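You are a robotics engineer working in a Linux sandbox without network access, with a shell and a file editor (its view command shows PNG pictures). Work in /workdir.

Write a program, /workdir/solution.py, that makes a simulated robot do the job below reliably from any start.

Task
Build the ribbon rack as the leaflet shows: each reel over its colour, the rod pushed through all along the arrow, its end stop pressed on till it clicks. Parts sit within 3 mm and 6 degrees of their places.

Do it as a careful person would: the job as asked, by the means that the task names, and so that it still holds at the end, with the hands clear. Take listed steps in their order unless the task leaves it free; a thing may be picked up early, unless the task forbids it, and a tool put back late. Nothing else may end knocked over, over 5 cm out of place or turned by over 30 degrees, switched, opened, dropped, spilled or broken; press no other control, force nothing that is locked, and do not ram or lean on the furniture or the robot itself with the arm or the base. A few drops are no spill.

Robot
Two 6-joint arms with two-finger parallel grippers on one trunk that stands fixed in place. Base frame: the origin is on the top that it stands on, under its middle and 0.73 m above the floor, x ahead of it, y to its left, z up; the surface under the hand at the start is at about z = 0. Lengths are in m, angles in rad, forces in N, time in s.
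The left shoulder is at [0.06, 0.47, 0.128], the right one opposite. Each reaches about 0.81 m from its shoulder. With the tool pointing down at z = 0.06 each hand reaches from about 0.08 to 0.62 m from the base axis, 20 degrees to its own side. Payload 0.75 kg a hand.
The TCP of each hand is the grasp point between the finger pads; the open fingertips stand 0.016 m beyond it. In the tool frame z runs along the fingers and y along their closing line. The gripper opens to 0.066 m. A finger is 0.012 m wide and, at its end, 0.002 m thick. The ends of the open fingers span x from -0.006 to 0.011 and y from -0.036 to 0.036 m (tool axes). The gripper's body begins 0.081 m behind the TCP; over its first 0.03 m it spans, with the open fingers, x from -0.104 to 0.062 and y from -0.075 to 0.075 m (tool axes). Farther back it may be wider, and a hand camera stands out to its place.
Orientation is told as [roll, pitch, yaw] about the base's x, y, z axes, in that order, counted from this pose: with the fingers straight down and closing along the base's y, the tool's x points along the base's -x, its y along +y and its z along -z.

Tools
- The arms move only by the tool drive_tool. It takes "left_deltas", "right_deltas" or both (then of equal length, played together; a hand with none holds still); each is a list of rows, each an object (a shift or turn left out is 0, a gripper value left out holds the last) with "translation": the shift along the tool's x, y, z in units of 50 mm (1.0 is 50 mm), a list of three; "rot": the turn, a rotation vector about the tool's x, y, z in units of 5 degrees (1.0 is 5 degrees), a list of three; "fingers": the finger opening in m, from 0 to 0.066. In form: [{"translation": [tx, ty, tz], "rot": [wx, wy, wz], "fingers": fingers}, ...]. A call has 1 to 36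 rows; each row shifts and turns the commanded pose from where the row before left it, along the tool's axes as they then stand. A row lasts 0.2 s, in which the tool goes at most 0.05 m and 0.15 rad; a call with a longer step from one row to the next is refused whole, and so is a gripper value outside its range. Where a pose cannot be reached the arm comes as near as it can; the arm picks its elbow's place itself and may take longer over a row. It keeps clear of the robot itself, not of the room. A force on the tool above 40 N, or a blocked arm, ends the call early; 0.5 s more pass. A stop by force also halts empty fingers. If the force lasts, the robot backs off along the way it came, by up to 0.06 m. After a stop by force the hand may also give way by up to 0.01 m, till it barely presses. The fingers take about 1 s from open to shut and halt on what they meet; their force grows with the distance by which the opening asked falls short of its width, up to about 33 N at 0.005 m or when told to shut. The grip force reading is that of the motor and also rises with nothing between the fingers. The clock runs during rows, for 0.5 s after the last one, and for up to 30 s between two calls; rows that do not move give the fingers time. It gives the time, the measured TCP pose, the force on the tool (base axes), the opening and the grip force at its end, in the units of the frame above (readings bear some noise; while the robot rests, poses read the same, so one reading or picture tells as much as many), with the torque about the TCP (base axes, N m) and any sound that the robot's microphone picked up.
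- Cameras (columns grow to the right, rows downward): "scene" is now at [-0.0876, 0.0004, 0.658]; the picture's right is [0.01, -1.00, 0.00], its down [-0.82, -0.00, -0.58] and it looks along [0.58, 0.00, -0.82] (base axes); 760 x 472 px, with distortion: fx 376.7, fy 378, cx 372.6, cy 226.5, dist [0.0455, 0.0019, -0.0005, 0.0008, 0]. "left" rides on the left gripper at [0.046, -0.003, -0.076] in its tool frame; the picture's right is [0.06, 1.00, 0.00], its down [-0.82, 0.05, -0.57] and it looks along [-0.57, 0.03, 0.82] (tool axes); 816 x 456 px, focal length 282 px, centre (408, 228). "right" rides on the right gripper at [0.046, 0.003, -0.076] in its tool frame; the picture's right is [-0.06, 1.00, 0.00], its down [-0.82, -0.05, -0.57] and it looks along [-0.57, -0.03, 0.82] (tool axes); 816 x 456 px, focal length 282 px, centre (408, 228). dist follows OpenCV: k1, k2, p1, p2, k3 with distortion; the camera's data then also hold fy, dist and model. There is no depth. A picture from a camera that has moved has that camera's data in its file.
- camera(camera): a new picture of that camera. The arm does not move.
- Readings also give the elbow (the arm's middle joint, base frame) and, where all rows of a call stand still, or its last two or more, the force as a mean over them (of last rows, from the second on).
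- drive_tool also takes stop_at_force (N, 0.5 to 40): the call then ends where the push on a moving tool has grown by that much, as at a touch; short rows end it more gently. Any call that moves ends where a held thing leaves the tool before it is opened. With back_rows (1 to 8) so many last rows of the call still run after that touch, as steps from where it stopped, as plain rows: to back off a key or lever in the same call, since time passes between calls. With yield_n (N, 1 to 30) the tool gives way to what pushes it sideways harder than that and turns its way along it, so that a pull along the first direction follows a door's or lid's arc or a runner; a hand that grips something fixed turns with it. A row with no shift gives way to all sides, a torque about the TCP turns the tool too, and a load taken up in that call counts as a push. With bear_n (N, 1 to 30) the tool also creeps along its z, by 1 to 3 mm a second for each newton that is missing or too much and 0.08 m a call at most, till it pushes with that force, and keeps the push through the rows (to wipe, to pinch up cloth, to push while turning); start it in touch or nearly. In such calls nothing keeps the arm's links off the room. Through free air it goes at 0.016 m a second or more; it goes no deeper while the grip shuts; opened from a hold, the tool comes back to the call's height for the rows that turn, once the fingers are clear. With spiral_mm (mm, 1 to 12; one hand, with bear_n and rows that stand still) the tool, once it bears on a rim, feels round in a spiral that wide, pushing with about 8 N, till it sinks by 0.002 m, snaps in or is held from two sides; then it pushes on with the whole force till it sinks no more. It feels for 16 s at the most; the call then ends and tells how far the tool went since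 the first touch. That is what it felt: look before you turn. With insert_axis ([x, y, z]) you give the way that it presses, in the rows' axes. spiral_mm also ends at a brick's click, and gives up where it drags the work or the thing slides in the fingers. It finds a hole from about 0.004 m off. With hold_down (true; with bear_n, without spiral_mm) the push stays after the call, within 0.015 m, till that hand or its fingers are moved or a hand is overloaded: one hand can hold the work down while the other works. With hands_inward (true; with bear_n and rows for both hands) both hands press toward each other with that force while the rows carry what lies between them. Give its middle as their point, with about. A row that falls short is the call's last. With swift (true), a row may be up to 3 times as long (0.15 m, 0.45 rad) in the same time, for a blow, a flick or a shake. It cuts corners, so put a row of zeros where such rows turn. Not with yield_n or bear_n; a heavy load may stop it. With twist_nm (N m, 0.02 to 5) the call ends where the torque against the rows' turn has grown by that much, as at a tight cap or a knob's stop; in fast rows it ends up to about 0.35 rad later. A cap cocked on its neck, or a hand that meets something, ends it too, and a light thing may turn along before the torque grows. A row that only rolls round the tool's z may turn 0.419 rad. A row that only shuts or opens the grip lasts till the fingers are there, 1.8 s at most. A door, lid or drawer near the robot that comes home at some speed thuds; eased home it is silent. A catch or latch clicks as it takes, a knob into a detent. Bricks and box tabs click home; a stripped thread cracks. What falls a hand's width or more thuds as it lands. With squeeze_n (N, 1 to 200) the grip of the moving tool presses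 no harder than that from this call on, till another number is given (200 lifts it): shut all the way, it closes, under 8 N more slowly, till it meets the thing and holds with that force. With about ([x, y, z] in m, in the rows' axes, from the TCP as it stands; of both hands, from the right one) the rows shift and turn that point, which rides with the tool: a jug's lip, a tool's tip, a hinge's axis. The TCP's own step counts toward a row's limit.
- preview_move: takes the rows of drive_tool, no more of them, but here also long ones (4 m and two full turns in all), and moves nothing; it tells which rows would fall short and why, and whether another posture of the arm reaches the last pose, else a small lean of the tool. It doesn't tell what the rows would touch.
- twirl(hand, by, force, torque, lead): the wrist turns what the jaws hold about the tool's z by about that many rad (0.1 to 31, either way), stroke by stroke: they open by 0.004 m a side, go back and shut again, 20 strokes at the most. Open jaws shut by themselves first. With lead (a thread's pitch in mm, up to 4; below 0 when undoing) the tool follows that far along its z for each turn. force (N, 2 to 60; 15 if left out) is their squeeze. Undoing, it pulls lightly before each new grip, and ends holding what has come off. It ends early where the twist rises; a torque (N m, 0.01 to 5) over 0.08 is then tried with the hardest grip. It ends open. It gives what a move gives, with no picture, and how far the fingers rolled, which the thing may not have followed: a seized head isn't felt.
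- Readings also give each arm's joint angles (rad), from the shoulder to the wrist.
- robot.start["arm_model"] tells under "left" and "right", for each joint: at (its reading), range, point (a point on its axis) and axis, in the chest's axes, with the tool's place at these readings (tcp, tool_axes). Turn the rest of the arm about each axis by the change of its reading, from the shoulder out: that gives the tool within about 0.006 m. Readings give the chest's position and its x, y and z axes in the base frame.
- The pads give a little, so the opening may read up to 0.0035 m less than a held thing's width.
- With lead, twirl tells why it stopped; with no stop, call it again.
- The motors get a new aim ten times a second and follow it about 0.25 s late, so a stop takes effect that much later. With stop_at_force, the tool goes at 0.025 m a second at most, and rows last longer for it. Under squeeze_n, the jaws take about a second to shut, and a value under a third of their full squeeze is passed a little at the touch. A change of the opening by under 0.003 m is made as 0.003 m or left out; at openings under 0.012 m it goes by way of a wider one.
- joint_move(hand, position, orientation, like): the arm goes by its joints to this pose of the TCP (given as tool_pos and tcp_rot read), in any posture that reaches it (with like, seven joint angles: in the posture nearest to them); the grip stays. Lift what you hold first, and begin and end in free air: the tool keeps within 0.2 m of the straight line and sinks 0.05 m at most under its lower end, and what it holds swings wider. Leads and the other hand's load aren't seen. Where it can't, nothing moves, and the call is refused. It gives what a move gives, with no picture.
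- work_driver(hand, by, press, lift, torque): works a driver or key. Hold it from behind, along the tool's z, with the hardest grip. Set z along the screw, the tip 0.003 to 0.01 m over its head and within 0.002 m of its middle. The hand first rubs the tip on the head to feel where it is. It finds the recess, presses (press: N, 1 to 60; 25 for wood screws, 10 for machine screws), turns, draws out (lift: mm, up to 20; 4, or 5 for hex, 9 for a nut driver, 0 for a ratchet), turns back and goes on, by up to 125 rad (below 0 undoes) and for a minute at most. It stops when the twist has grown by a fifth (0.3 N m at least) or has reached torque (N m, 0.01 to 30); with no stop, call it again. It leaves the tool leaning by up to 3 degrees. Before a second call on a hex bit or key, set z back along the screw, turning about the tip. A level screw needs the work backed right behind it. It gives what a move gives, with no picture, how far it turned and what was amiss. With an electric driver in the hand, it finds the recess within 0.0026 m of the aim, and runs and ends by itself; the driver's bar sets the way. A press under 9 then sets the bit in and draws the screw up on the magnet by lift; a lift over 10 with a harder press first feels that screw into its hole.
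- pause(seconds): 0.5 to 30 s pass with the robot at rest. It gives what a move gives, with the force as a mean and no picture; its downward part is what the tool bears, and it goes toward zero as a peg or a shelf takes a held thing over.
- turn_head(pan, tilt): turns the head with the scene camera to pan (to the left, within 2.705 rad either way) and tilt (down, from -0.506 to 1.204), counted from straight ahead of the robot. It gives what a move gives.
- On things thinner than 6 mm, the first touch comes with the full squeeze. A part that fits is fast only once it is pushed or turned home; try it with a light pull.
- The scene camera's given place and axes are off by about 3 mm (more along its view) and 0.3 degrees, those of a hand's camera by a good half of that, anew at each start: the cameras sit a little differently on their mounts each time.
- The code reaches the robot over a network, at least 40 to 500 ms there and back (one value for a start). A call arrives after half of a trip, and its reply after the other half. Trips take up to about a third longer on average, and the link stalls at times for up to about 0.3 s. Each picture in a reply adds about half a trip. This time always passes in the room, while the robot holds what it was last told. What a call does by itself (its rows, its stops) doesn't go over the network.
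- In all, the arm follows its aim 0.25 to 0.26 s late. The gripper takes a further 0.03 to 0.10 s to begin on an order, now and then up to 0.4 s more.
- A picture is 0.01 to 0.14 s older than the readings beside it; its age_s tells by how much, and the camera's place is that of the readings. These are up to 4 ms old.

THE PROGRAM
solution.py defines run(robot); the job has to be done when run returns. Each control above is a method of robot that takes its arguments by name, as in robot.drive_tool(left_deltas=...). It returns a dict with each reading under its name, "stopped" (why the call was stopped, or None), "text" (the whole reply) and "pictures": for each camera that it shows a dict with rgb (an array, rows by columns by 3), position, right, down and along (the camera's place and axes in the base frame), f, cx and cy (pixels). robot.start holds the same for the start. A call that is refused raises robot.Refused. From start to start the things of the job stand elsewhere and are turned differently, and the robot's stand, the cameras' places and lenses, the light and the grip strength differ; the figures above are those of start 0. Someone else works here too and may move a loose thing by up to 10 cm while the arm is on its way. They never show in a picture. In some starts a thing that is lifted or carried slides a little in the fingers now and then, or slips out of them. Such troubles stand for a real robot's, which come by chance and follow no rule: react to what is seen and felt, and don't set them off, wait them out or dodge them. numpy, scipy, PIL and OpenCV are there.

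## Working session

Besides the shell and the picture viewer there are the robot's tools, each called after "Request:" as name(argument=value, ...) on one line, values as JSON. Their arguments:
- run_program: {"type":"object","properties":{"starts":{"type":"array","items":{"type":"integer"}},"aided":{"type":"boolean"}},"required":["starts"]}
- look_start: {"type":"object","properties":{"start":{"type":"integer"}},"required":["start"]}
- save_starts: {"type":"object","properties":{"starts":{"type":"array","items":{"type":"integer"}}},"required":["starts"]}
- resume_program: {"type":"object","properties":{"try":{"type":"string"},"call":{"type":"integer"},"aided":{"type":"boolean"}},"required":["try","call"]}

Start 0 reads:
time: 0.0
left_tool_pos: [0.3341, 0.1109, 0.2151]
left_tcp_rot: [0.014, 0.01, -0.005]
left_contact_force: [-0.5, 0.2, -0.3]
left_torque: [-0.02, -0.03, -0.05]
left_gripper_width: 0.066
left_finger_force: 0.2
left_joint angles: [0.918, 0.34, 0.0, 1.152, 0.0, 1.669, 0.913]
left_elbow: [0.1551, 0.3461, 0.391]
right_tool_pos: [0.3189, -0.1508, 0.2162]
right_tcp_rot: [-0.012, 0.007, 0.004]
right_contact_force: [0.5, -0.6, -1.0]
right_torque: [0.02, -0.03, -0.02]
right_gripper_width: 0.066
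right_finger_force: 0.0
right_joint angles: [0.89, 0.185, 0.0, 1.372, -0.002, 1.599, 0.885]
right_elbow: [0.132, -0.382, 0.4119]
chest position: [-0.0001, 0.0001, 0.128]
chest axes: [[1.0, 0.0, 0.0], [0.0, 1.0, 0.0], [0.0, 0.0, 1.0]]
head pan, tilt: [0.005, 0.955]
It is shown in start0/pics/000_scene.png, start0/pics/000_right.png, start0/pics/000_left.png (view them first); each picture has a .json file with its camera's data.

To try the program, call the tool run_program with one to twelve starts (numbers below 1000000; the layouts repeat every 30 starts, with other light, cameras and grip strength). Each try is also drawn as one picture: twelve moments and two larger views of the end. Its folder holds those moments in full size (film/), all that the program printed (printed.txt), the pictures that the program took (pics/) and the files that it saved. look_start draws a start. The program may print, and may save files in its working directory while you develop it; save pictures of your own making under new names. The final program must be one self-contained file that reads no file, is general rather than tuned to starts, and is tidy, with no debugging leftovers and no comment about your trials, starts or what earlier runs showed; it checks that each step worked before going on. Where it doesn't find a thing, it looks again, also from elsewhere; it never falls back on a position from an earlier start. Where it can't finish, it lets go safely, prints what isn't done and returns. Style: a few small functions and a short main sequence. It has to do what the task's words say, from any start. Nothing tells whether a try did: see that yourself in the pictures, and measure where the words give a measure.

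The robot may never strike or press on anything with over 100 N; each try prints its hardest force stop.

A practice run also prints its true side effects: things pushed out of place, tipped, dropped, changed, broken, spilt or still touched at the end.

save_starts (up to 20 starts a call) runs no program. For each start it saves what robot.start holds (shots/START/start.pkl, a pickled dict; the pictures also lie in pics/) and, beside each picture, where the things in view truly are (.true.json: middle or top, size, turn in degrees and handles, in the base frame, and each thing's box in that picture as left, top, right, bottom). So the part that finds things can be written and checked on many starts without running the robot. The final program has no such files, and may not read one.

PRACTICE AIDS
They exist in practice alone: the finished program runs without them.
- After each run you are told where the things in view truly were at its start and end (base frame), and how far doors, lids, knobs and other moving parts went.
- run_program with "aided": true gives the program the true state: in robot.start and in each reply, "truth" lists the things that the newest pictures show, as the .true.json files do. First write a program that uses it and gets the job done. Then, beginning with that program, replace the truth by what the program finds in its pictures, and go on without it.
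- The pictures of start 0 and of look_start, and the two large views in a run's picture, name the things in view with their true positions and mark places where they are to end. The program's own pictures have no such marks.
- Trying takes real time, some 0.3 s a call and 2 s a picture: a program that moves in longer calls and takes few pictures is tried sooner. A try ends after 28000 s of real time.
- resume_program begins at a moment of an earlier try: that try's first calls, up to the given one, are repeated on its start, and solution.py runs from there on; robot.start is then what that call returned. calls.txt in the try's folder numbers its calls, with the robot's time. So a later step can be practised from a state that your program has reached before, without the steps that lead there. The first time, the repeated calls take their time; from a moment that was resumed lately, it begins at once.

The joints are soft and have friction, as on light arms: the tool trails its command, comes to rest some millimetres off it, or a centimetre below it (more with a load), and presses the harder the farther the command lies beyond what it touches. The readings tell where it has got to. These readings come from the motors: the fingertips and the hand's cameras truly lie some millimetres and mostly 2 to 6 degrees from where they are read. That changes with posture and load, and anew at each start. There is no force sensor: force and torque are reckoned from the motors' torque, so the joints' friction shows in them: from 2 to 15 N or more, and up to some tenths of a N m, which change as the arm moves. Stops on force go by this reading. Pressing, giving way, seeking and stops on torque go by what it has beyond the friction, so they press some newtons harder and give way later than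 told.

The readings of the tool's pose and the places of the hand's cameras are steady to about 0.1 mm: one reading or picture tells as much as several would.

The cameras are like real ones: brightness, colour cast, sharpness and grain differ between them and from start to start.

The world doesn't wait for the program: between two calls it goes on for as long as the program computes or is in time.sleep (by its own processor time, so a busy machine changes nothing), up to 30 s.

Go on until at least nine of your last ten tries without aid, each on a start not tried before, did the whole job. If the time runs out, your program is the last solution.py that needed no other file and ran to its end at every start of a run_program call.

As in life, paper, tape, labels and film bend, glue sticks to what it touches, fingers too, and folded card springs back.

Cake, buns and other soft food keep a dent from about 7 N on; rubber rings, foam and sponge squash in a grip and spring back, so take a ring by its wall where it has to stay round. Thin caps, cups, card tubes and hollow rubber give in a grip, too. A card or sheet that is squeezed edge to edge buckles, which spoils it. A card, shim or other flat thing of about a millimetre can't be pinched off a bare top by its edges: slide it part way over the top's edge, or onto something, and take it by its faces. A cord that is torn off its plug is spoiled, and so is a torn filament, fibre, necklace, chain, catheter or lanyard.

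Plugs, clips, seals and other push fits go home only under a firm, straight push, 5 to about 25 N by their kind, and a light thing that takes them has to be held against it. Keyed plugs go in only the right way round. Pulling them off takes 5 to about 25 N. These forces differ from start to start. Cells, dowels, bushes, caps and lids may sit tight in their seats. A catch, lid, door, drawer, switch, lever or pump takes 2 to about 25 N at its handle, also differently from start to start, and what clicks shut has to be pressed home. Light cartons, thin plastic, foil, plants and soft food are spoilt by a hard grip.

```bash
cd /workdir; ls -laR . | head -50; for f in start0/pics/*.json; do echo $f; cat $f; echo; done; nproc; python3 -V; pip list 2>/dev/null
```

```text
.:
total 16
drwxr-xr-x  4 agent agent 4096 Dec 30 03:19 .
drwxr-xr-x 22 root  root  4096 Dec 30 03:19 ..
drwxr-xr-x  2 agent agent 4096 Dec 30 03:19 pics
drwxr-xr-x  3 agent agent 4096 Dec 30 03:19 start0

./pics:
total 8
drwxr-xr-x 2 agent agent 4096 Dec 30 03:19 .
drwxr-xr-x 4 agent agent 4096 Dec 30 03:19 ..

./start0:
total 12
drwxr-xr-x 3 agent agent 4096 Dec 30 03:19 .
drwxr-xr-x 4 agent agent 4096 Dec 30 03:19 ..
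drwxr-xr-x 2 agent agent 4096 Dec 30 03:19 pics

./start0/pics:
total 1428
drwxr-xr-x 2 agent agent   4096 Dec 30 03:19 .
drwxr-xr-x 3 agent agent   4096 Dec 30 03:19 ..
-rw-r--r-- 1 agent agent    194 Jan  1  1970 000_left.json
-rw-r--r-- 1 agent agent 460583 Jan  1  1970 000_left.png
-rw-r--r-- 1 agent agent    200 Jan  1  1970 000_right.json
-rw-r--r-- 1 agent agent 463901 Jan  1  1970 000_right.png
-rw-r--r-- 1 agent agent    272 Jan  1  1970 000_scene.json
-rw-r--r-- 1 agent agent 509730 Jan  1  1970 000_scene.png
start0/pics/000_left.json
{"position": [0.2884, 0.1073, 0.2931], "right": [-0.054, 0.9985, 0.0127], "down": [0.8229, 0.0373, 0.567], "along": [0.5657, 0.041, -0.8237], "f": 281.9, "cx": 408.0, "cy": 228.0, "age_s": 0.02}
start0/pics/000_right.json
{"position": [0.2728, -0.1466, 0.2927], "right": [0.0566, 0.9983, -0.0149], "down": [0.8208, -0.038, 0.5699], "along": [0.5684, -0.0445, -0.8215], "f": 281.9, "cx": 408.0, "cy": 228.0, "age_s": 0.026}
start0/pics/000_scene.json
{"position": [-0.0876, 0.0004, 0.658], "right": [0.005, -1.0, 0.0], "down": [-0.8159, -0.0041, -0.5781], "along": [0.5781, 0.0029, -0.8159], "f": 376.7, "cx": 372.6, "cy": 226.5, "fy": 378.0, "dist": [0.0455, 0.0019, -0.0005, 0.0008, 0], "model": "radial", "age_s": 0.046}
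2
Python 3.13.15
```

View /workdir/start0/pics/000_scene.png

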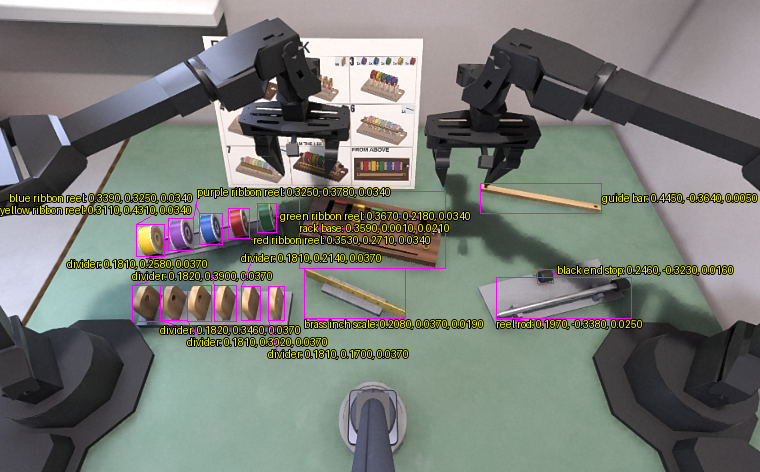

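View /workdir/start0/pics/000_right.png

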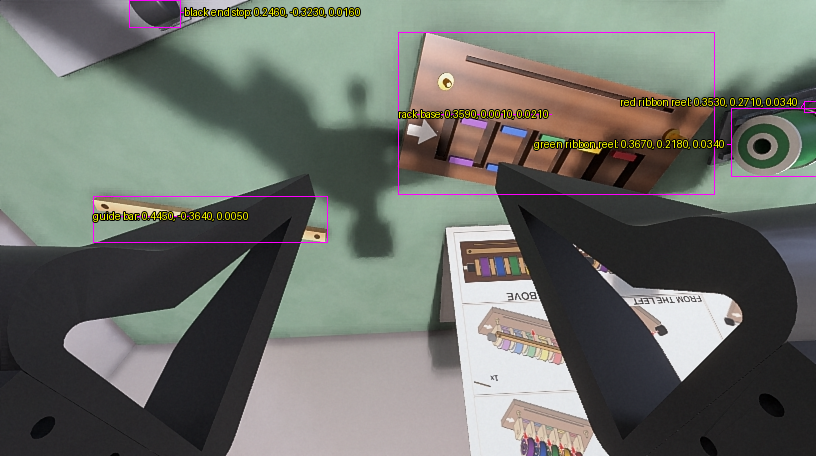

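View /workdir/start0/pics/000_left.png

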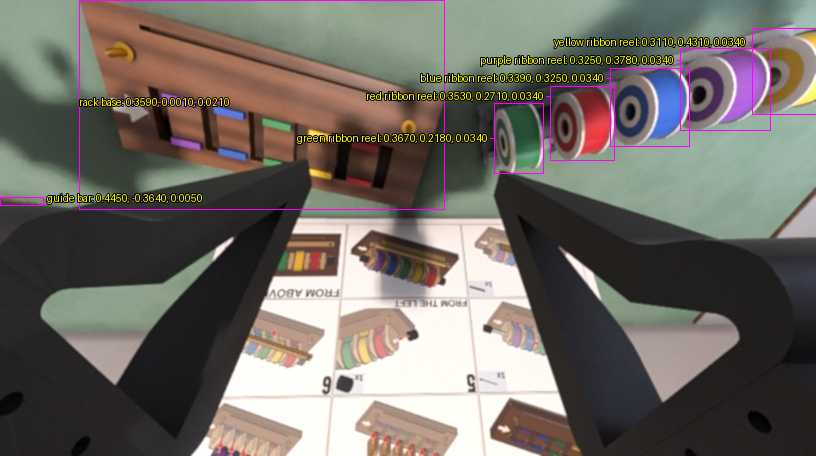

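Request:
save_starts(starts=[0,1,2,3,4,5,6,7,8,9,10,11,12,13,14,15,16,17,18,19])

```text
shots/0: start.pkl, pics/000_scene.true.json, pics/000_right.true.json, pics/000_left.true.json
shots/1: start.pkl, pics/000_scene.true.json, pics/000_right.true.json, pics/000_left.true.json
shots/2: start.pkl, pics/000_scene.true.json, pics/000_right.true.json, pics/000_left.true.json
shots/3: start.pkl, pics/000_scene.true.json, pics/000_right.true.json, pics/000_left.true.json
shots/4: start.pkl, pics/000_scene.true.json, pics/000_right.true.json, pics/000_left.true.json
shots/5: start.pkl, pics/000_scene.true.json, pics/000_right.true.json, pics/000_left.true.json
shots/6: start.pkl, pics/000_scene.true.json, pics/000_right.true.json, pics/000_left.true.json
shots/7: start.pkl, pics/000_scene.true.json, pics/000_right.true.json, pics/000_left.true.json
shots/8: start.pkl, pics/000_scene.true.json, pics/000_right.true.json, pics/000_left.true.json
shots/9: start.pkl, pics/000_scene.true.json, pics/000_right.true.json, pics/000_left.true.json
shots/10: start.pkl, pics/000_scene.true.json, pics/000_right.true.json, pics/000_left.true.json
shots/11: start.pkl, pics/000_scene.true.json, pics/000_right.true.json, pics/000_left.true.json
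shots/12: start.pkl, pics/000_scene.true.json, pics/000_right.true.json, pics/000_left.true.json
shots/13: start.pkl, pics/000_scene.true.json, pics/000_right.true.json, pics/000_left.true.json
shots/14: start.pkl, pics/000_scene.true.json, pics/000_right.true.json, pics/000_left.true.json
shots/15: start.pkl, pics/000_scene.true.json, pics/000_right.true.json, pics/000_left.true.json
shots/16: start.pkl, pics/000_scene.true.json, pics/000_right.true.json, pics/000_left.true.json
shots/17: start.pkl, pics/000_scene.true.json, pics/000_right.true.json, pics/000_left.true.json
shots/18: start.pkl, pics/000_scene.true.json, pics/000_right.true.json, pics/000_left.true.json
shots/19: start.pkl, pics/000_scene.true.json, pics/000_right.true.json, pics/000_left.true.json
```

```bash
cd /workdir; python3 -c "
import numpy, scipy, cv2, PIL
print(numpy.__version__, scipy.__version__, cv2.__version__, PIL.__version__)
"; free -g; df -h .; python3 -c "import matplotlib"; python3 -c "import mujoco"; python3 -c "import sklearn"; which gcc g++ cc
```

```text
2.3.5 1.16.1 4.12.0 12.3.0
               total        used        free      shared  buff/cache   available
Mem:               3           0           3           0           0           3
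Swap:              0           0           0
Filesystem      Size  Used Avail Use% Mounted on
/dev/vda        252G  1.4G   80G   2% /Traceback (most recent call last):
  File "<string>", line 1, in <module>
    import matplotlib
ModuleNotFoundError: No module named 'matplotlib'
Traceback (most recent call last):
  File "<string>", line 1, in <module>
    import sklearn
ModuleNotFoundError: No module named 'sklearn'
which: no gcc in (/usr/local/sbin:/usr/local/bin:/usr/sbin:/usr/bin:/sbin:/bin)
which: no g++ in (/usr/local/sbin:/usr/local/bin:/usr/sbin:/usr/bin:/sbin:/bin)
which: no cc in (/usr/local/sbin:/usr/local/bin:/usr/sbin:/usr/bin:/sbin:/bin)
```

```bash
cd /workdir; ls -R shots/0; cat shots/0/pics/000_scene.true.json; echo; python3 -c "
import pickle, numpy as np
d=pickle.load(open('shots/0/start.pkl','rb'))
for k,v in d.items():
    if k=='pictures':
        for c,p in v.items():
            print(c,{a:(b if a!='rgb' else b.shape) for a,b in p.items()})
    else: print(k,repr(v))
"
```

```text
shots/0:
pics
start.pkl

shots/0/pics:
000_left.json
000_left.png
000_left.true.json
000_right.json
000_right.png
000_right.true.json
000_scene.json
000_scene.png
000_scene.true.json
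{"time_s": 0.0, "things": [{"name": "rack base", "centre": [0.359, 0.001, 0.021], "size": [0.28, 0.116, 0.042], "yaw": -104.0, "tilt": 0, "foot_top_z": [0.0, 0.042], "box": [299, 191, 445, 268]}, {"name": "divider", "centre": [0.182, 0.39, 0.037], "size": [0.012, 0.046, 0.061], "yaw": -90.0, "tilt": 0, "foot_top_z": [0.006, 0.067], "box": [132, 285, 163, 321]}, {"name": "divider", "centre": [0.182, 0.346, 0.037], "size": [0.012, 0.046, 0.061], "yaw": -90.0, "tilt": 0, "foot_top_z": [0.006, 0.067], "box": [160, 285, 187, 320]}, {"name": "divider", "centre": [0.181, 0.302, 0.037], "size": [0.012, 0.046, 0.061], "yaw": -90.0, "tilt": 0, "foot_top_z": [0.006, 0.067], "box": [187, 285, 211, 321]}, {"name": "divider", "centre": [0.181, 0.258, 0.037], "size": [0.012, 0.046, 0.061], "yaw": -90.0, "tilt": 0, "foot_top_z": [0.006, 0.067], "box": [214, 285, 236, 321]}, {"name": "divider", "centre": [0.181, 0.214, 0.037], "size": [0.012, 0.046, 0.061], "yaw": -90.0, "tilt": 0, "foot_top_z": [0.006, 0.067], "box": [241, 286, 260, 320]}, {"name": "divider", "centre": [0.181, 0.17, 0.037], "size": [0.012, 0.046, 0.061], "yaw": -90.0, "tilt": 0, "foot_top_z": [0.006, 0.067], "box": [268, 286, 284, 320]}, {"name": "red ribbon reel", "centre": [0.353, 0.271, 0.034], "size": [0.058, 0.058, 0.024], "yaw": 15.0, "tilt": 90, "foot_top_z": [0.005, 0.063], "box": [228, 208, 249, 238]}, {"name": "yellow ribbon reel", "centre": [0.311, 0.431, 0.034], "size": [0.058, 0.058, 0.024], "yaw": 15.0, "tilt": 90, "foot_top_z": [0.005, 0.063], "box": [136, 224, 164, 256]}, {"name": "green ribbon reel", "centre": [0.367, 0.218, 0.034], "size": [0.058, 0.058, 0.024], "yaw": 15.0, "tilt": 90, "foot_top_z": [0.005, 0.063], "box": [257, 203, 276, 232]}, {"name": "blue ribbon reel", "centre": [0.339, 0.325, 0.034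], "size": [0.058, 0.058, 0.024], "yaw": 15.0, "tilt": 90, "foot_top_z": [0.005, 0.063], "box": [199, 213, 222, 244]}, {"name": "purple ribbon reel", "centre": [0.325, 0.378, 0.034], "size": [0.058, 0.058, 0.024], "yaw": 15.0, "tilt": 90, "foot_top_z": [0.005, 0.063], "box": [168, 218, 193, 250]}, {"name": "reel rod", "centre": [0.197, -0.338, 0.025], "size": [0.022, 0.022, 0.251], "yaw": 15.0, "tilt": 90, "foot_top_z": [0.012, 0.038], "box": [496, 277, 631, 318]}, {"name": "guide bar", "centre": [0.445, -0.364, 0.005], "size": [0.25, 0.014, 0.01], "yaw": 76.0, "tilt": 0, "foot_top_z": [0.0, 0.01], "box": [480, 183, 601, 213]}, {"name": "brass inch scale", "centre": [0.208, 0.037, 0.019], "size": [0.203, 0.003, 0.03], "yaw": -114.0, "tilt": 0, "foot_top_z": [0.004, 0.034], "box": [304, 268, 405, 318]}, {"name": "black end stop", "centre": [0.246, -0.323, 0.016], "size": [0.022, 0.022, 0.022], "yaw": -165.0, "tilt": 90, "foot_top_z": [0.004, 0.028], "box": [537, 269, 553, 283]}]}
stopped None
text 'time: 0.0\nleft_tool_pos: [0.3341, 0.1109, 0.2151]\nleft_tcp_rot: [0.014, 0.01, -0.005]\nleft_contact_force: [-0.5, 0.2, -0.3]\nleft_torque: [-0.02, -0.03, -0.05]\nleft_gripper_width: 0.066\nleft_finger_force: 0.2\nleft_joint angles: [0.918, 0.34, 0.0, 1.152, 0.0, 1.669, 0.913]\nleft_elbow: [0.1551, 0.3461, 0.391]\nright_tool_pos: [0.3189, -0.1508, 0.2162]\nright_tcp_rot: [-0.012, 0.007, 0.004]\nright_contact_force: [0.5, -0.6, -1.0]\nright_torque: [0.02, -0.03, -0.02]\nright_gripper_width: 0.066\nright_finger_force: 0.0\nright_joint angles: [0.89, 0.185, 0.0, 1.372, -0.002, 1.599, 0.885]\nright_elbow: [0.132, -0.382, 0.4119]\nchest position: [-0.0001, 0.0001, 0.128]\nchest axes: [[1.0, 0.0, 0.0], [0.0, 1.0, 0.0], [0.0, 0.0, 1.0]]\nhead pan, tilt: [0.005, 0.955]'
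time 0.0
left_tool_pos [0.3341, 0.1109, 0.2151]
left_tcp_rot [0.014, 0.01, -0.005]
left_contact_force [-0.5, 0.2, -0.3]
left_torque [-0.02, -0.03, -0.05]
left_gripper_width 0.066
left_finger_force 0.2
left_joint angles [0.918, 0.34, 0.0, 1.152, 0.0, 1.669, 0.913]
left_elbow [0.1551, 0.3461, 0.391]
right_tool_pos [0.3189, -0.1508, 0.2162]
right_tcp_rot [-0.012, 0.007, 0.004]
right_contact_force [0.5, -0.6, -1.0]
right_torque [0.02, -0.03, -0.02]
right_gripper_width 0.066
right_finger_force 0.0
right_joint angles [0.89, 0.185, 0.0, 1.372, -0.002, 1.599, 0.885]
right_elbow [0.132, -0.382, 0.4119]
chest position [-0.0001, 0.0001, 0.128]
chest axes [[1.0, 0.0, 0.0], [0.0, 1.0, 0.0], [0.0, 0.0, 1.0]]
head pan, tilt [0.005, 0.955]
scene {'position': array([-8.76e-02,  4.00e-04,  6.58e-01]), 'right': array([ 0.005, -1.   ,  0.   ]), 'down': array([-0.8159, -0.0041, -0.5781]), 'along': array([ 0.5781,  0.0029, -0.8159]), 'f': 376.7, 'cx': 372.6, 'cy': 226.5, 'fy': 378.0, 'dist': array([ 0.0455,  0.0019, -0.0005,  0.0008,  0.    ]), 'model': 'radial', 'age_s': 0.046, 'rgb': (472, 760, 3)}
right {'position': array([ 0.2728, -0.1466,  0.2927]), 'right': array([ 0.0566,  0.9983, -0.0149]), 'down': array([ 0.8208, -0.038 ,  0.5699]), 'along': array([ 0.5684, -0.0445, -0.8215]), 'f': 281.9, 'cx': 408.0, 'cy': 228.0, 'age_s': 0.026, 'rgb': (456, 816, 3)}
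left {'position': array([0.2884, 0.1073, 0.2931]), 'right': array([-0.054 ,  0.9985,  0.0127]), 'down': array([0.8229, 0.0373, 0.567 ]), 'along': array([ 0.5657,  0.041 , -0.8237]), 'f': 281.9, 'cx': 408.0, 'cy': 228.0, 'age_s': 0.02, 'rgb': (456, 816, 3)}
arm_model {'left': {'at': [0.91857, 0.33999, 0.0, 1.15157, 0.0007, 1.66836, 0.91246], 'range': [[-3.05433, 3.05433], [-1.81514, 1.22173], [0.0, 0.0], [0.03491, 3.10669], [-3.05433, 3.05433], [-1.8326, 2.19911], [-3.05433, 3.05433]], 'point': [[0.06, 0.47, -0.048], [0.06, 0.47, 0.0], [0.06, 0.47, 0.0], [0.1548, 0.3459, 0.263], [0.2758, 0.1874, 0.2788], [0.3363, 0.1082, 0.2867], [0.3351, 0.1097, 0.182]], 'axis': [[0.0, 0.0, -1.0], [0.7947, 0.607, 0.0], [0.0, 0.0, 0.0], [0.7947, 0.607, 0.0], [-0.6051, 0.7922, -0.0791], [0.7947, 0.6069, -0.0007], [0.0117, -0.0142, 0.9998]], 'slides': [False, False, False, False, False, False, False], 'tcp': [0.3341, 0.111, 0.087], 'tool_axes': [[-0.9999, 0.0053, 0.011], [0.0054, 0.9999, 0.0141], [-0.0109, 0.0142, -0.9998]]}, 'right': {'at': [0.88994, 0.18553, 0.0, 1.37235, -0.00122, 1.59855, 0.88523], 'range': [[-3.05433, 3.05433], [-1.81514, 1.22173], [0.0, 0.0], [0.03491, 3.10669], [-3.05433, 3.05433], [-1.8326, 2.19911], [-3.05433, 3.05433]], 'point': [[0.06, -0.47, -0.048], [0.06, -0.47, 0.0], [0.06, -0.47, 0.0], [0.1317, -0.3815, 0.2839], [0.2575, -0.2261, 0.2865], [0.3205, -0.1484, 0.2878], [0.3196, -0.1497, 0.1831]], 'axis': [[0.0, 0.0, 1.0], [-0.7771, 0.6294, 0.0], [0.0, 0.0, 0.0], [-0.7771, 0.6294, 0.0], [0.6293, 0.777, 0.013], [-0.7771, 0.6294, -0.0012], [-0.0084, -0.0123, -0.9999]], 'slides': [False, False, False, False, False, False, False], 'tcp': [0.3189, -0.1509, 0.0881], 'tool_axes': [[-1.0, -0.0039, 0.0076], [-0.004, 0.9999, -0.0123], [-0.0076, -0.0123, -0.9999]]}}
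```

```bash
cd /workdir; mkdir -p v; python3 -c "
import pickle, numpy as np, cv2
for g in range(5):
    ims=[pickle.load(open(f'shots/{s}/start.pkl','rb'))['pictures']['scene']['rgb'] for s in range(g*4,g*4+4)]
    m=np.vstack([np.hstack(ims[:2]),np.hstack(ims[2:])])
    cv2.imwrite(f'v/sc{g}.png',m[...,::-1])
"
```

```text
(no output)
```

View /workdir/v/sc0.png

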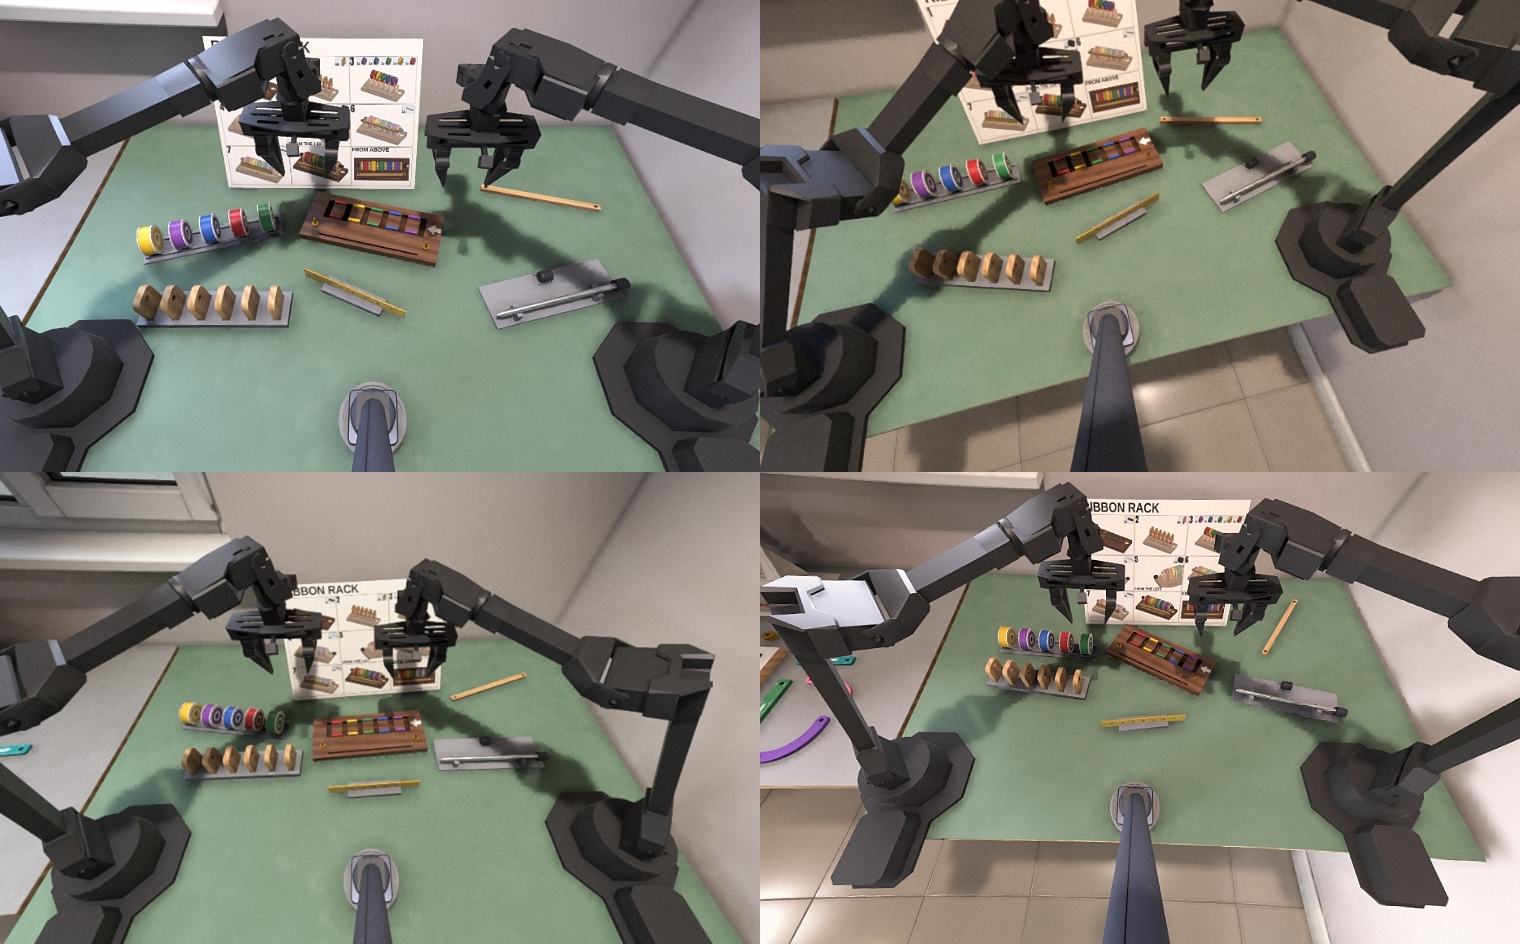

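```bash
cd /workdir; python3 -c "
import json
for s in range(20):
    t=json.load(open(f'shots/{s}/pics/000_scene.true.json'))['things']
    c=json.load(open(f'shots/{s}/pics/000_scene.json'))
    print(s, c['position'],c['along'],c['f'],c.get('dist'),c.get('model'))
    out=[]
    nd=0
    for x in t:
        if x['name']=='divider':
            nd+=1
            if nd not in (1,6): continue
        if 'reel' in x['name'] and x['name'].split()[0] in ('red','blue','purple'): continue
        out.append('%s %s %d'%(x['name'][:7],x['centre'][:2],x['yaw']))
    print('    ',' | '.join(out))
    print('    ',set((x['name'],tuple(x['size'])) for x in t)-set((x['name'],tuple(x['size'])) for x in json.load(open(f'shots/0/pics/000_scene.true.json'))['things']))
"
```

```text
0 [-0.0876, 0.0004, 0.658] [0.5781, 0.0029, -0.8159] 376.7 [0.0455, 0.0019, -0.0005, 0.0008, 0] radial
     rack ba [0.359, 0.001] -104 | divider [0.182, 0.39] -90 | divider [0.181, 0.17] -90 | yellow  [0.311, 0.431] 15 | green r [0.367, 0.218] 15 | reel ro [0.197, -0.338] 15 | guide b [0.445, -0.364] 76 | brass i [0.208, 0.037] -114 | black e [0.246, -0.323] -165
     set()
1 [-0.1, -0.0142, 0.6468] [0.4235, -0.0999, -0.9004] 333.3 [0.0455, 0.0019, -0.0005, 0.0008, 0] radial
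     rack ba [0.373, -0.045] -83 | divider [0.205, 0.323] -107 | divider [0.14, 0.112] -107 | yellow  [0.388, 0.381] 4 | green r [0.401, 0.162] 4 | reel ro [0.241, -0.403] 15 | guide b [0.444, -0.345] 75 | brass i [0.223, -0.062] -71 | black e [0.29, -0.389] -165
     set()
2 [-0.0841, -0.0023, 0.6626] [0.6272, -0.0181, -0.7786] 295.9 [0.0455, 0.0019, -0.0005, 0.0008, 0] radial
     rack ba [0.318, -0.002] -86 | divider [0.247, 0.402] -90 | divider [0.249, 0.182] -90 | yellow  [0.384, 0.452] -9 | green r [0.35, 0.235] -9 | reel ro [0.239, -0.293] 0 | guide b [0.476, -0.357] 110 | brass i [0.179, -0.011] -87 | black e [0.291, -0.291] -179
     set()
3 [-0.0941, 0.0012, 0.6508] [0.4899, 0.0093, -0.8717] 285.0 [0.0455, 0.0019, -0.0005, 0.0008, 0] radial
     rack ba [0.393, -0.06] -118 | divider [0.324, 0.368] -98 | divider [0.295, 0.15] -98 | yellow  [0.435, 0.363] -4 | green r [0.419, 0.143] -4 | reel ro [0.259, -0.37] -13 | guide b [0.522, -0.415] -33 | brass i [0.199, -0.016] -83 | black e [0.309, -0.381] 167
     set()
4 [-0.0924, -0.005, 0.6528] [0.5142, -0.038, -0.8568] 310.0 [0.0455, 0.0019, -0.0005, 0.0008, 0] radial
     rack ba [0.398, -0.056] -75 | divider [0.241, 0.324] -113 | divider [0.154, 0.122] -113 | yellow  [0.435, 0.394] 1 | green r [0.438, 0.174] 1 | reel ro [0.231, -0.362] -15 | guide b [0.505, -0.412] -98 | brass i [0.223, -0.114] -66 | black e [0.28, -0.373] 165
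     set()
5 [-0.0923, 0.0005, 0.6527] [0.514, 0.0046, -0.8578] 328.6 [0.0455, 0.0019, -0.0005, 0.0008, 0] radial
     rack ba [0.393, -0.003] -114 | divider [0.263, 0.4] -114 | divider [0.173, 0.199] -114 | yellow  [0.434, 0.443] -18 | green r [0.366, 0.234] -18 | reel ro [0.174, -0.29] 5 | guide b [0.408, -0.372] -95 | brass i [0.208, -0.027] -86 | black e [0.225, -0.285] -175
     set()
6 [-0.0989, -0.0068, 0.6467] [0.4294, -0.0472, -0.9019] 343.0 [0.0455, 0.0019, -0.0005, 0.0008, 0] radial
     rack ba [0.344, -0.059] -96 | divider [0.211, 0.341] -120 | divider [0.102, 0.15] -120 | yellow  [0.353, 0.394] -4 | green r [0.338, 0.175] -4 | reel ro [0.216, -0.407] 2 | guide b [0.522, -0.377] -160 | brass i [0.199, -0.089] -114 | black e [0.267, -0.403] -178
     set()
7 [-0.0928, -0.0137, 0.6535] [0.5145, -0.105, -0.851] 313.7 [0.0455, 0.0019, -0.0005, 0.0008, 0] radial
     rack ba [0.394, -0.045] -79 | divider [0.21, 0.313] -81 | divider [0.244, 0.096] -81 | yellow  [0.439, 0.395] -15 | green r [0.383, 0.182] -15 | reel ro [0.211, -0.332] -7 | guide b [0.439, -0.282] -9 | brass i [0.199, -0.081] -126 | black e [0.262, -0.337] 173
     set()
8 [-0.0922, -0.0056, 0.6529] [0.516, -0.0418, -0.8556] 302.3 [0.0455, 0.0019, -0.0005, 0.0008, 0] radial
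     rack ba [0.371, -0.037] -84 | divider [0.221, 0.38] -86 | divider [0.236, 0.16] -86 | yellow  [0.393, 0.416] -3 | green r [0.381, 0.196] -3 | reel ro [0.159, -0.249] 6 | guide b [0.326, -0.376] -81 | brass i [0.228, 0.013] -120 | black e [0.209, -0.242] -174
     set()
9 [-0.0853, -0.0075, 0.6613] [0.6111, -0.061, -0.7892] 312.4 [0.0455, 0.0019, -0.0005, 0.0008, 0] radial
     rack ba [0.389, -0.055] -102 | divider [0.277, 0.397] -91 | divider [0.273, 0.177] -91 | yellow  [0.455, 0.392] -8 | green r [0.424, 0.174] -8 | reel ro [0.207, -0.382] 0 | guide b [0.483, -0.43] -98 | brass i [0.24, -0.108] -75 | black e [0.258, -0.381] -180
     set()
10 [-0.0961, 0.0057, 0.6492] [0.4658, 0.041, -0.8839] 375.9 [0.0455, 0.0019, -0.0005, 0.0008, 0] radial
     rack ba [0.345, 0.006] -113 | divider [0.116, 0.336] -84 | divider [0.138, 0.118] -84 | yellow  [0.317, 0.456] 30 | green r [0.427, 0.266] 30 | reel ro [0.243, -0.315] -8 | guide b [0.491, -0.363] -73 | brass i [0.157, -0.046] -89 | black e [0.294, -0.32] 172
     set()
11 [-0.085, -0.0091, 0.6621] [0.6168, -0.075, -0.7835] 388.0 [0.0455, 0.0019, -0.0005, 0.0008, 0] radial
     rack ba [0.408, -0.035] -96 | divider [0.166, 0.363] -62 | divider [0.27, 0.17] -62 | yellow  [0.378, 0.377] -6 | green r [0.357, 0.158] -6 | reel ro [0.241, -0.373] 15 | guide b [0.538, -0.445] -37 | brass i [0.239, -0.045] -120 | black e [0.29, -0.359] -165
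     set()
12 [-0.0943, -0.0086, 0.6512] [0.4915, -0.0635, -0.8685] 313.2 [0.0455, 0.0019, -0.0005, 0.0008, 0] radial
     rack ba [0.38, -0.042] 101 | divider [0.16, 0.346] -72 | divider [0.229, 0.137] -72 | yellow  [0.39, 0.414] 13 | green r [0.44, 0.199] 13 | reel ro [0.188, -0.351] -2 | guide b [0.384, -0.376] 99 | brass i [0.222, -0.102] -93 | black e [0.24, -0.352] 178
     set()
13 [-0.0943, -0.0024, 0.6507] [0.4882, -0.0167, -0.8726] 401.7 [0.0455, 0.0019, -0.0005, 0.0008, 0] radial
     rack ba [0.36, -0.012] -80 | divider [0.177, 0.392] -66 | divider [0.266, 0.191] -66 | yellow  [0.424, 0.467] -17 | green r [0.358, 0.257] -17 | reel ro [0.21, -0.338] -9 | guide b [0.494, -0.4] 158 | brass i [0.215, 0.028] -102 | black e [0.261, -0.345] 171
     set()
14 [-0.0938, -0.0107, 0.652] [0.4986, -0.0805, -0.8631] 394.6 [0.0455, 0.0019, -0.0005, 0.0008, 0] radial
     rack ba [0.277, -0.065] 105 | divider [0.092, 0.309] -93 | divider [0.08, 0.089] -93 | yellow  [0.349, 0.398] -9 | green r [0.316, 0.181] -9 | reel ro [0.187, -0.406] 8 | guide b [0.371, -0.366] -80 | brass i [0.106, -0.058] -108 | black e [0.238, -0.397] -172
     set()
15 [-0.085, -0.003, 0.6613] [0.6138, -0.0246, -0.7891] 289.6 [0.0455, 0.0019, -0.0005, 0.0008, 0] radial
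     rack ba [0.33, -0.013] -69 | divider [0.22, 0.43] -105 | divider [0.162, 0.217] -105 | yellow  [0.39, 0.415] -13 | green r [0.34, 0.201] -13 | reel ro [0.214, -0.336] 24 | guide b [0.361, -0.317] -95 | brass i [0.17, 0.013] -69 | black e [0.26, -0.314] -156
     set()
16 [-0.0874, -0.007, 0.6588] [0.5836, -0.0558, -0.8101] 355.0 [0.0455, 0.0019, -0.0005, 0.0008, 0] radial
     rack ba [0.354, -0.062] -104 | divider [0.215, 0.361] -95 | divider [0.194, 0.142] -95 | yellow  [0.342, 0.38] -4 | green r [0.328, 0.161] -4 | reel ro [0.277, -0.38] 10 | guide b [0.471, -0.387] 121 | brass i [0.169, -0.016] -125 | black e [0.328, -0.37] -170
     set()
17 [-0.0994, -0.0132, 0.6471] [0.4289, -0.0932, -0.8985] 293.5 [0.0455, 0.0019, -0.0005, 0.0008, 0] radial
     rack ba [0.363, -0.056] -83 | divider [0.222, 0.364] -106 | divider [0.162, 0.152] -106 | yellow  [0.394, 0.4] -13 | green r [0.346, 0.185] -12 | reel ro [0.212, -0.382] 27 | guide b [0.483, -0.461] 158 | brass i [0.232, -0.046] -73 | black e [0.257, -0.357] -153
     set()
18 [-0.0926, -0.0115, 0.6533] [0.5148, -0.0874, -0.8529] 318.3 [0.0455, 0.0019, -0.0005, 0.0008, 0] radial
     rack ba [0.375, -0.071] -91 | divider [0.226, 0.346] -89 | divider [0.229, 0.126] -89 | yellow  [0.358, 0.423] 12 | green r [0.404, 0.208] 12 | reel ro [0.251, -0.399] 15 | guide b [0.531, -0.392] -129 | brass i [0.205, -0.072] -91 | black e [0.3, -0.384] -165
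     set()
19 [-0.0924, 0.0015, 0.6526] [0.5135, 0.0116, -0.858] 382.0 [0.0455, 0.0019, -0.0005, 0.0008, 0] radial
     rack ba [0.394, -0.017] -97 | divider [0.131, 0.359] -63 | divider [0.232, 0.164] -63 | yellow  [0.409, 0.47] -9 | green r [0.373, 0.253] -9 | reel ro [0.177, -0.313] 16 | guide b [0.38, -0.305] -62 | brass i [0.247, -0.038] -69 | black e [0.225, -0.298] -164
     set()
```

View /workdir/v/sc1.png

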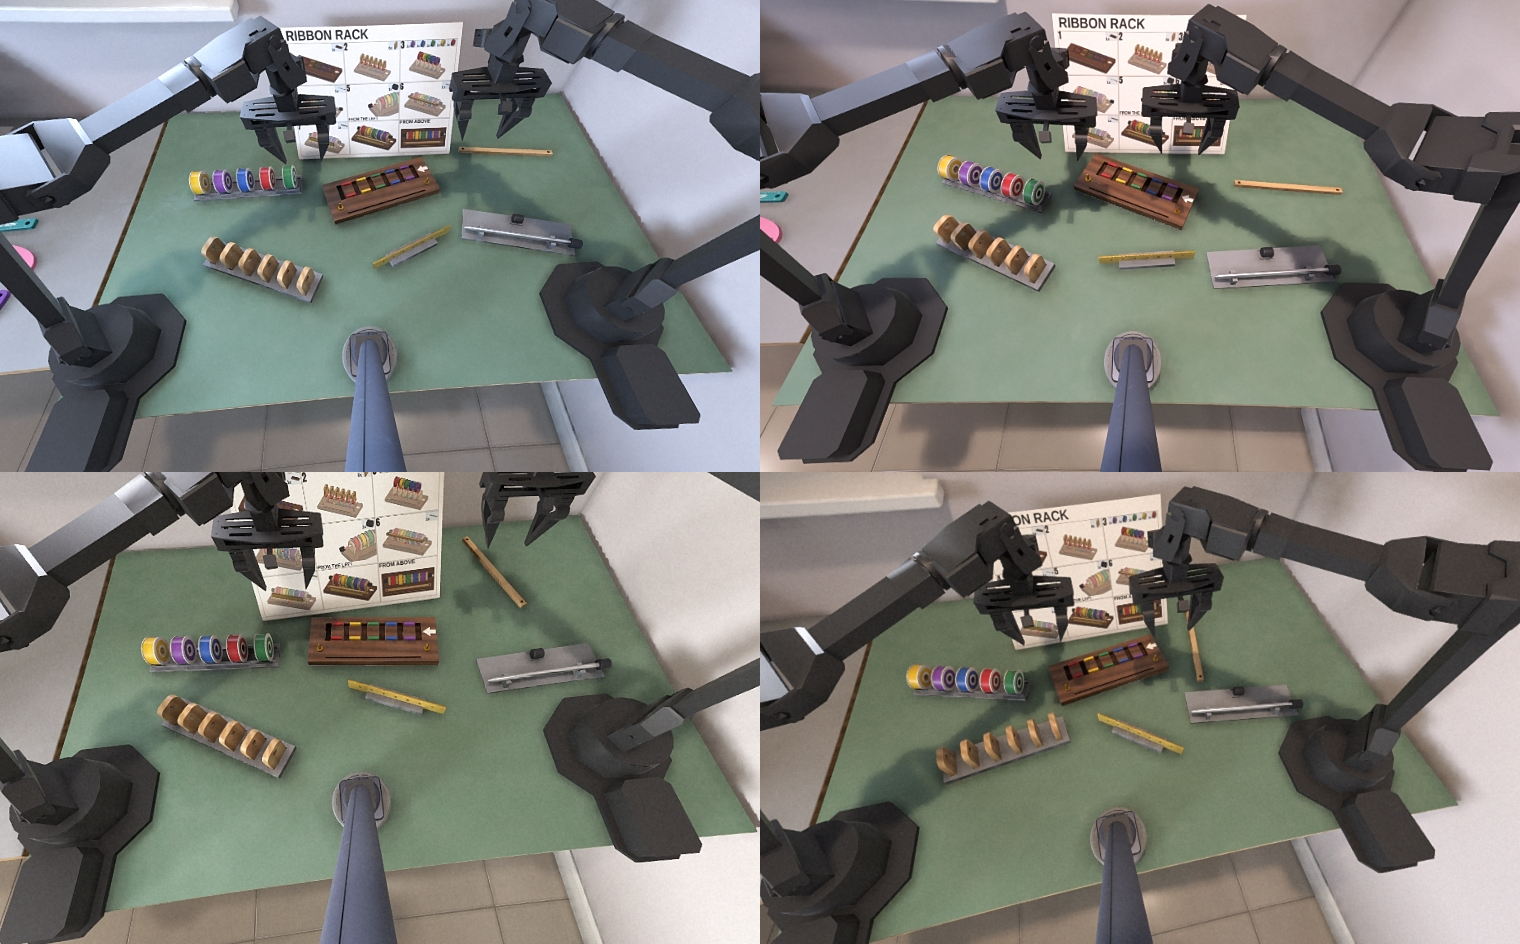

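View /workdir/v/sc2.png

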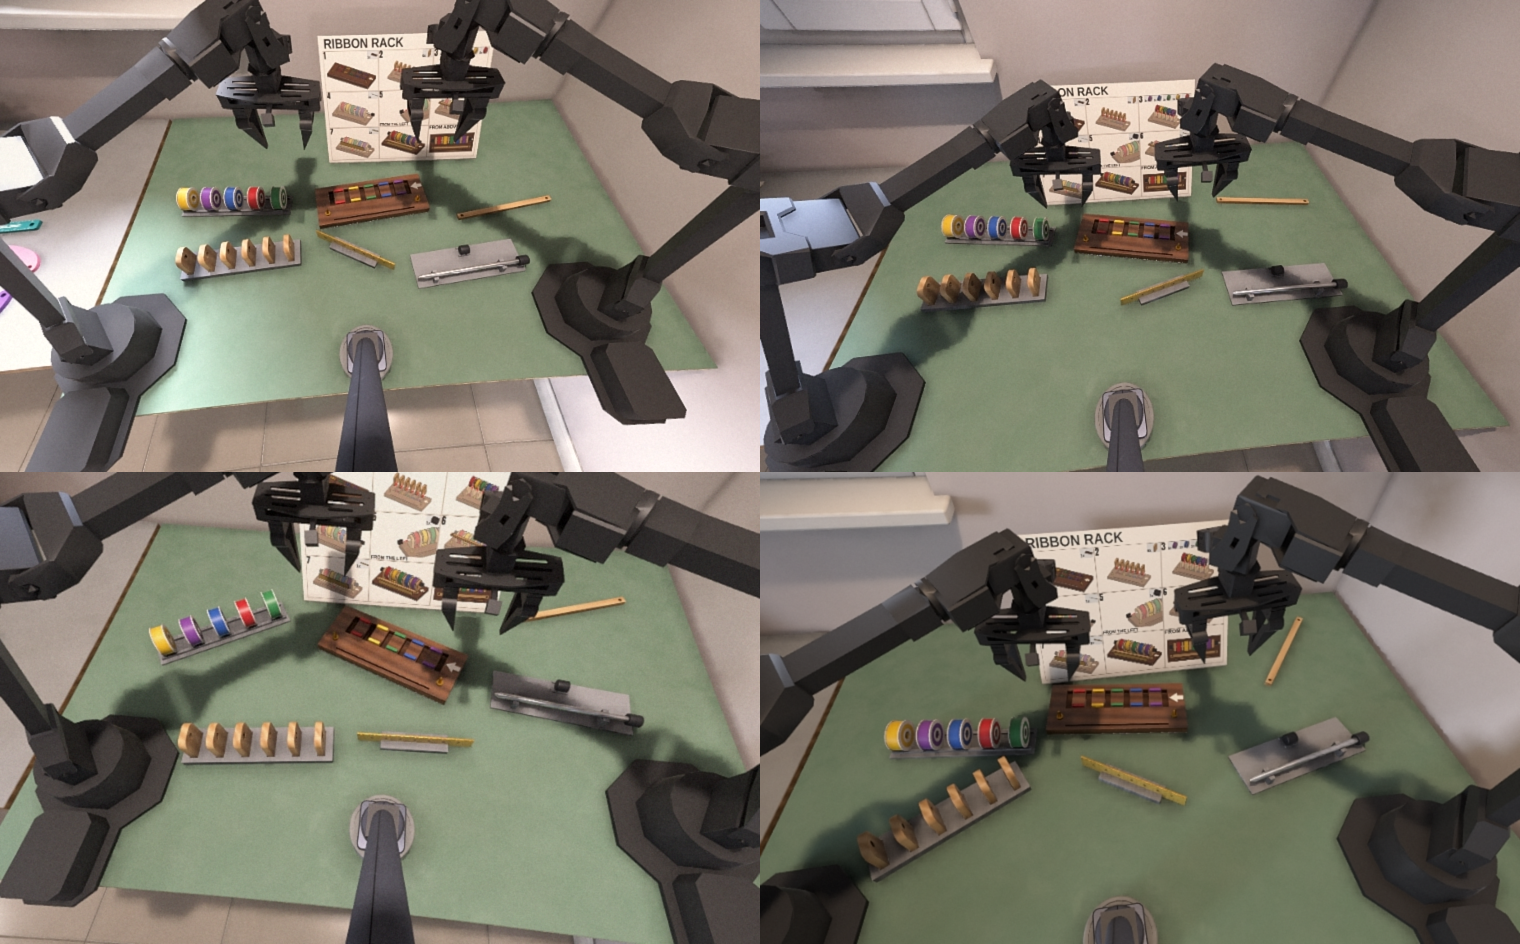

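View /workdir/v/sc3.png

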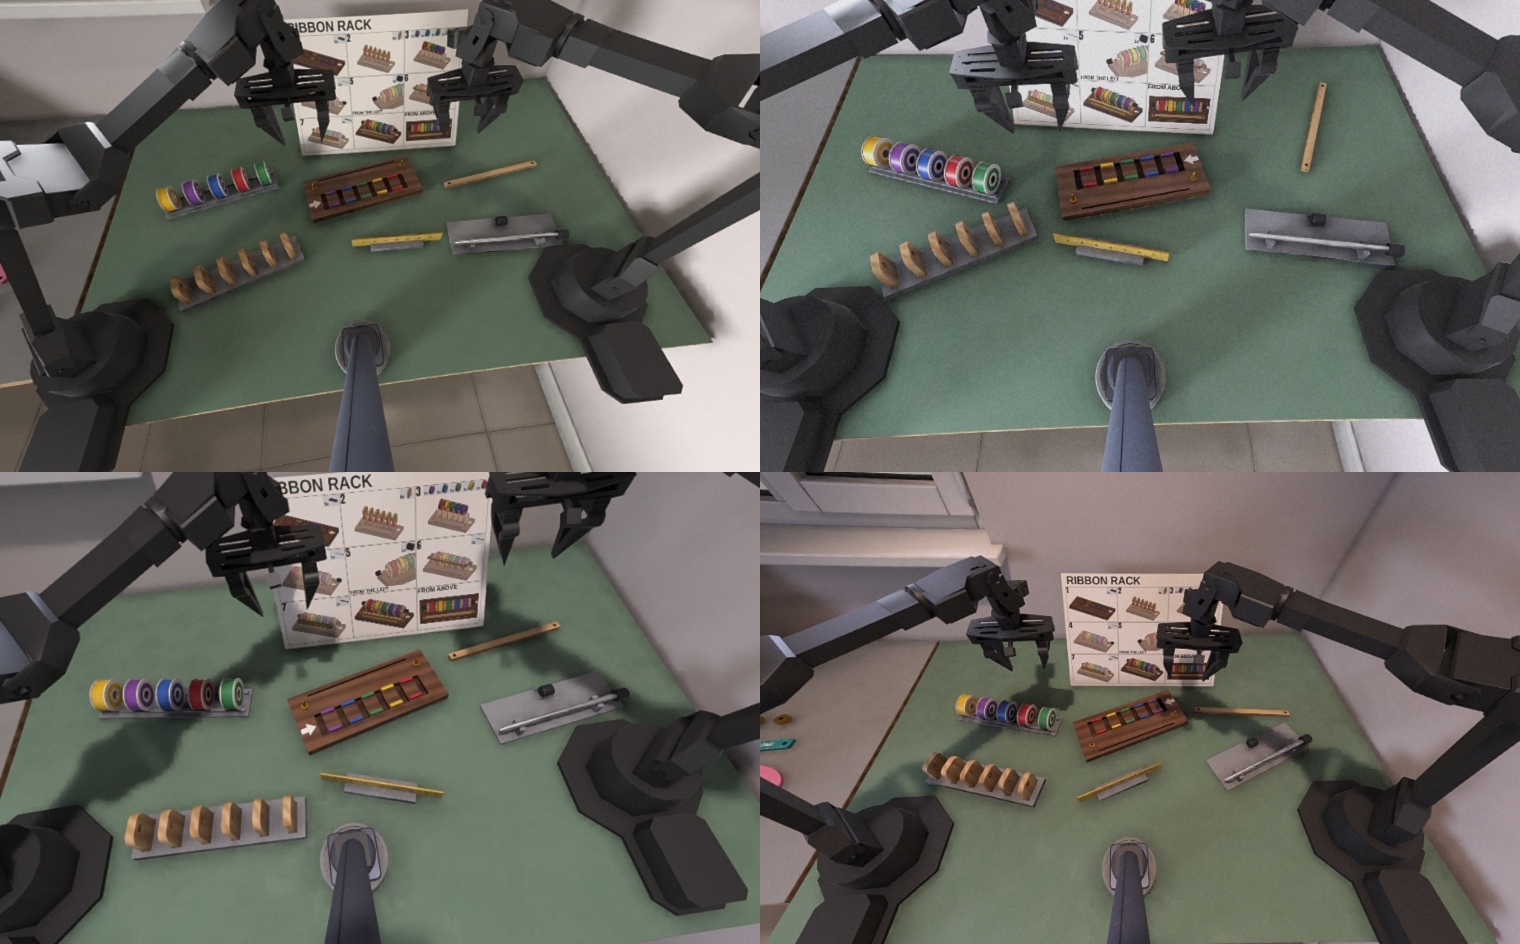

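Request:
save_starts(starts=[20,21,22,23,24,25,26,27,28,29])

```text
shots/20: start.pkl, pics/000_scene.true.json, pics/000_right.true.json, pics/000_left.true.json
shots/21: start.pkl, pics/000_scene.true.json, pics/000_right.true.json, pics/000_left.true.json
shots/22: start.pkl, pics/000_scene.true.json, pics/000_right.true.json, pics/000_left.true.json
shots/23: start.pkl, pics/000_scene.true.json, pics/000_right.true.json, pics/000_left.true.json
shots/24: start.pkl, pics/000_scene.true.json, pics/000_right.true.json, pics/000_left.true.json
shots/25: start.pkl, pics/000_scene.true.json, pics/000_right.true.json, pics/000_left.true.json
shots/26: start.pkl, pics/000_scene.true.json, pics/000_right.true.json, pics/000_left.true.json
shots/27: start.pkl, pics/000_scene.true.json, pics/000_right.true.json, pics/000_left.true.json
shots/28: start.pkl, pics/000_scene.true.json, pics/000_right.true.json, pics/000_left.true.json
shots/29: start.pkl, pics/000_scene.true.json, pics/000_right.true.json, pics/000_left.true.json
```

Request:
look_start(start=12)

```text
time: 0.0
left_tool_pos: [0.3459, 0.0682, 0.2403]
left_tcp_rot: [0.014, 0.009, -0.005]
left_contact_force: [-0.8, 1.9, -1.5]
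left_torque: [-0.05, -0.01, -0.04]
left_gripper_width: 0.066
left_finger_force: 0.0
left_joint angles: [0.953, 0.562, 0.0, 0.703, 0.0, 1.892, 0.946]
left_elbow: [0.1822, 0.2992, 0.3499]
right_tool_pos: [0.3435, -0.2374, 0.2175]
right_tcp_rot: [-0.01, 0.008, 0.003]
right_contact_force: [0.7, 0.0, 0.8]
right_torque: [0.01, 0.01, -0.01]
right_gripper_width: 0.066
right_finger_force: 0.1
right_joint angles: [0.688, 0.033, 0.0, 1.566, -0.002, 1.557, 0.684]
right_elbow: [0.114, -0.426, 0.426]
chest position: [0.0002, -0.0001, 0.1281]
chest axes: [[1.0, 0.0004, 0.0], [-0.0004, 1.0, 0.0], [0.0, 0.0, 1.0]]
head pan, tilt: [-0.129, 1.052]
pictures: runs/003_start12/pics/000_scene.png, runs/003_start12/pics/000_right.png, runs/003_start12/pics/000_left.png
```

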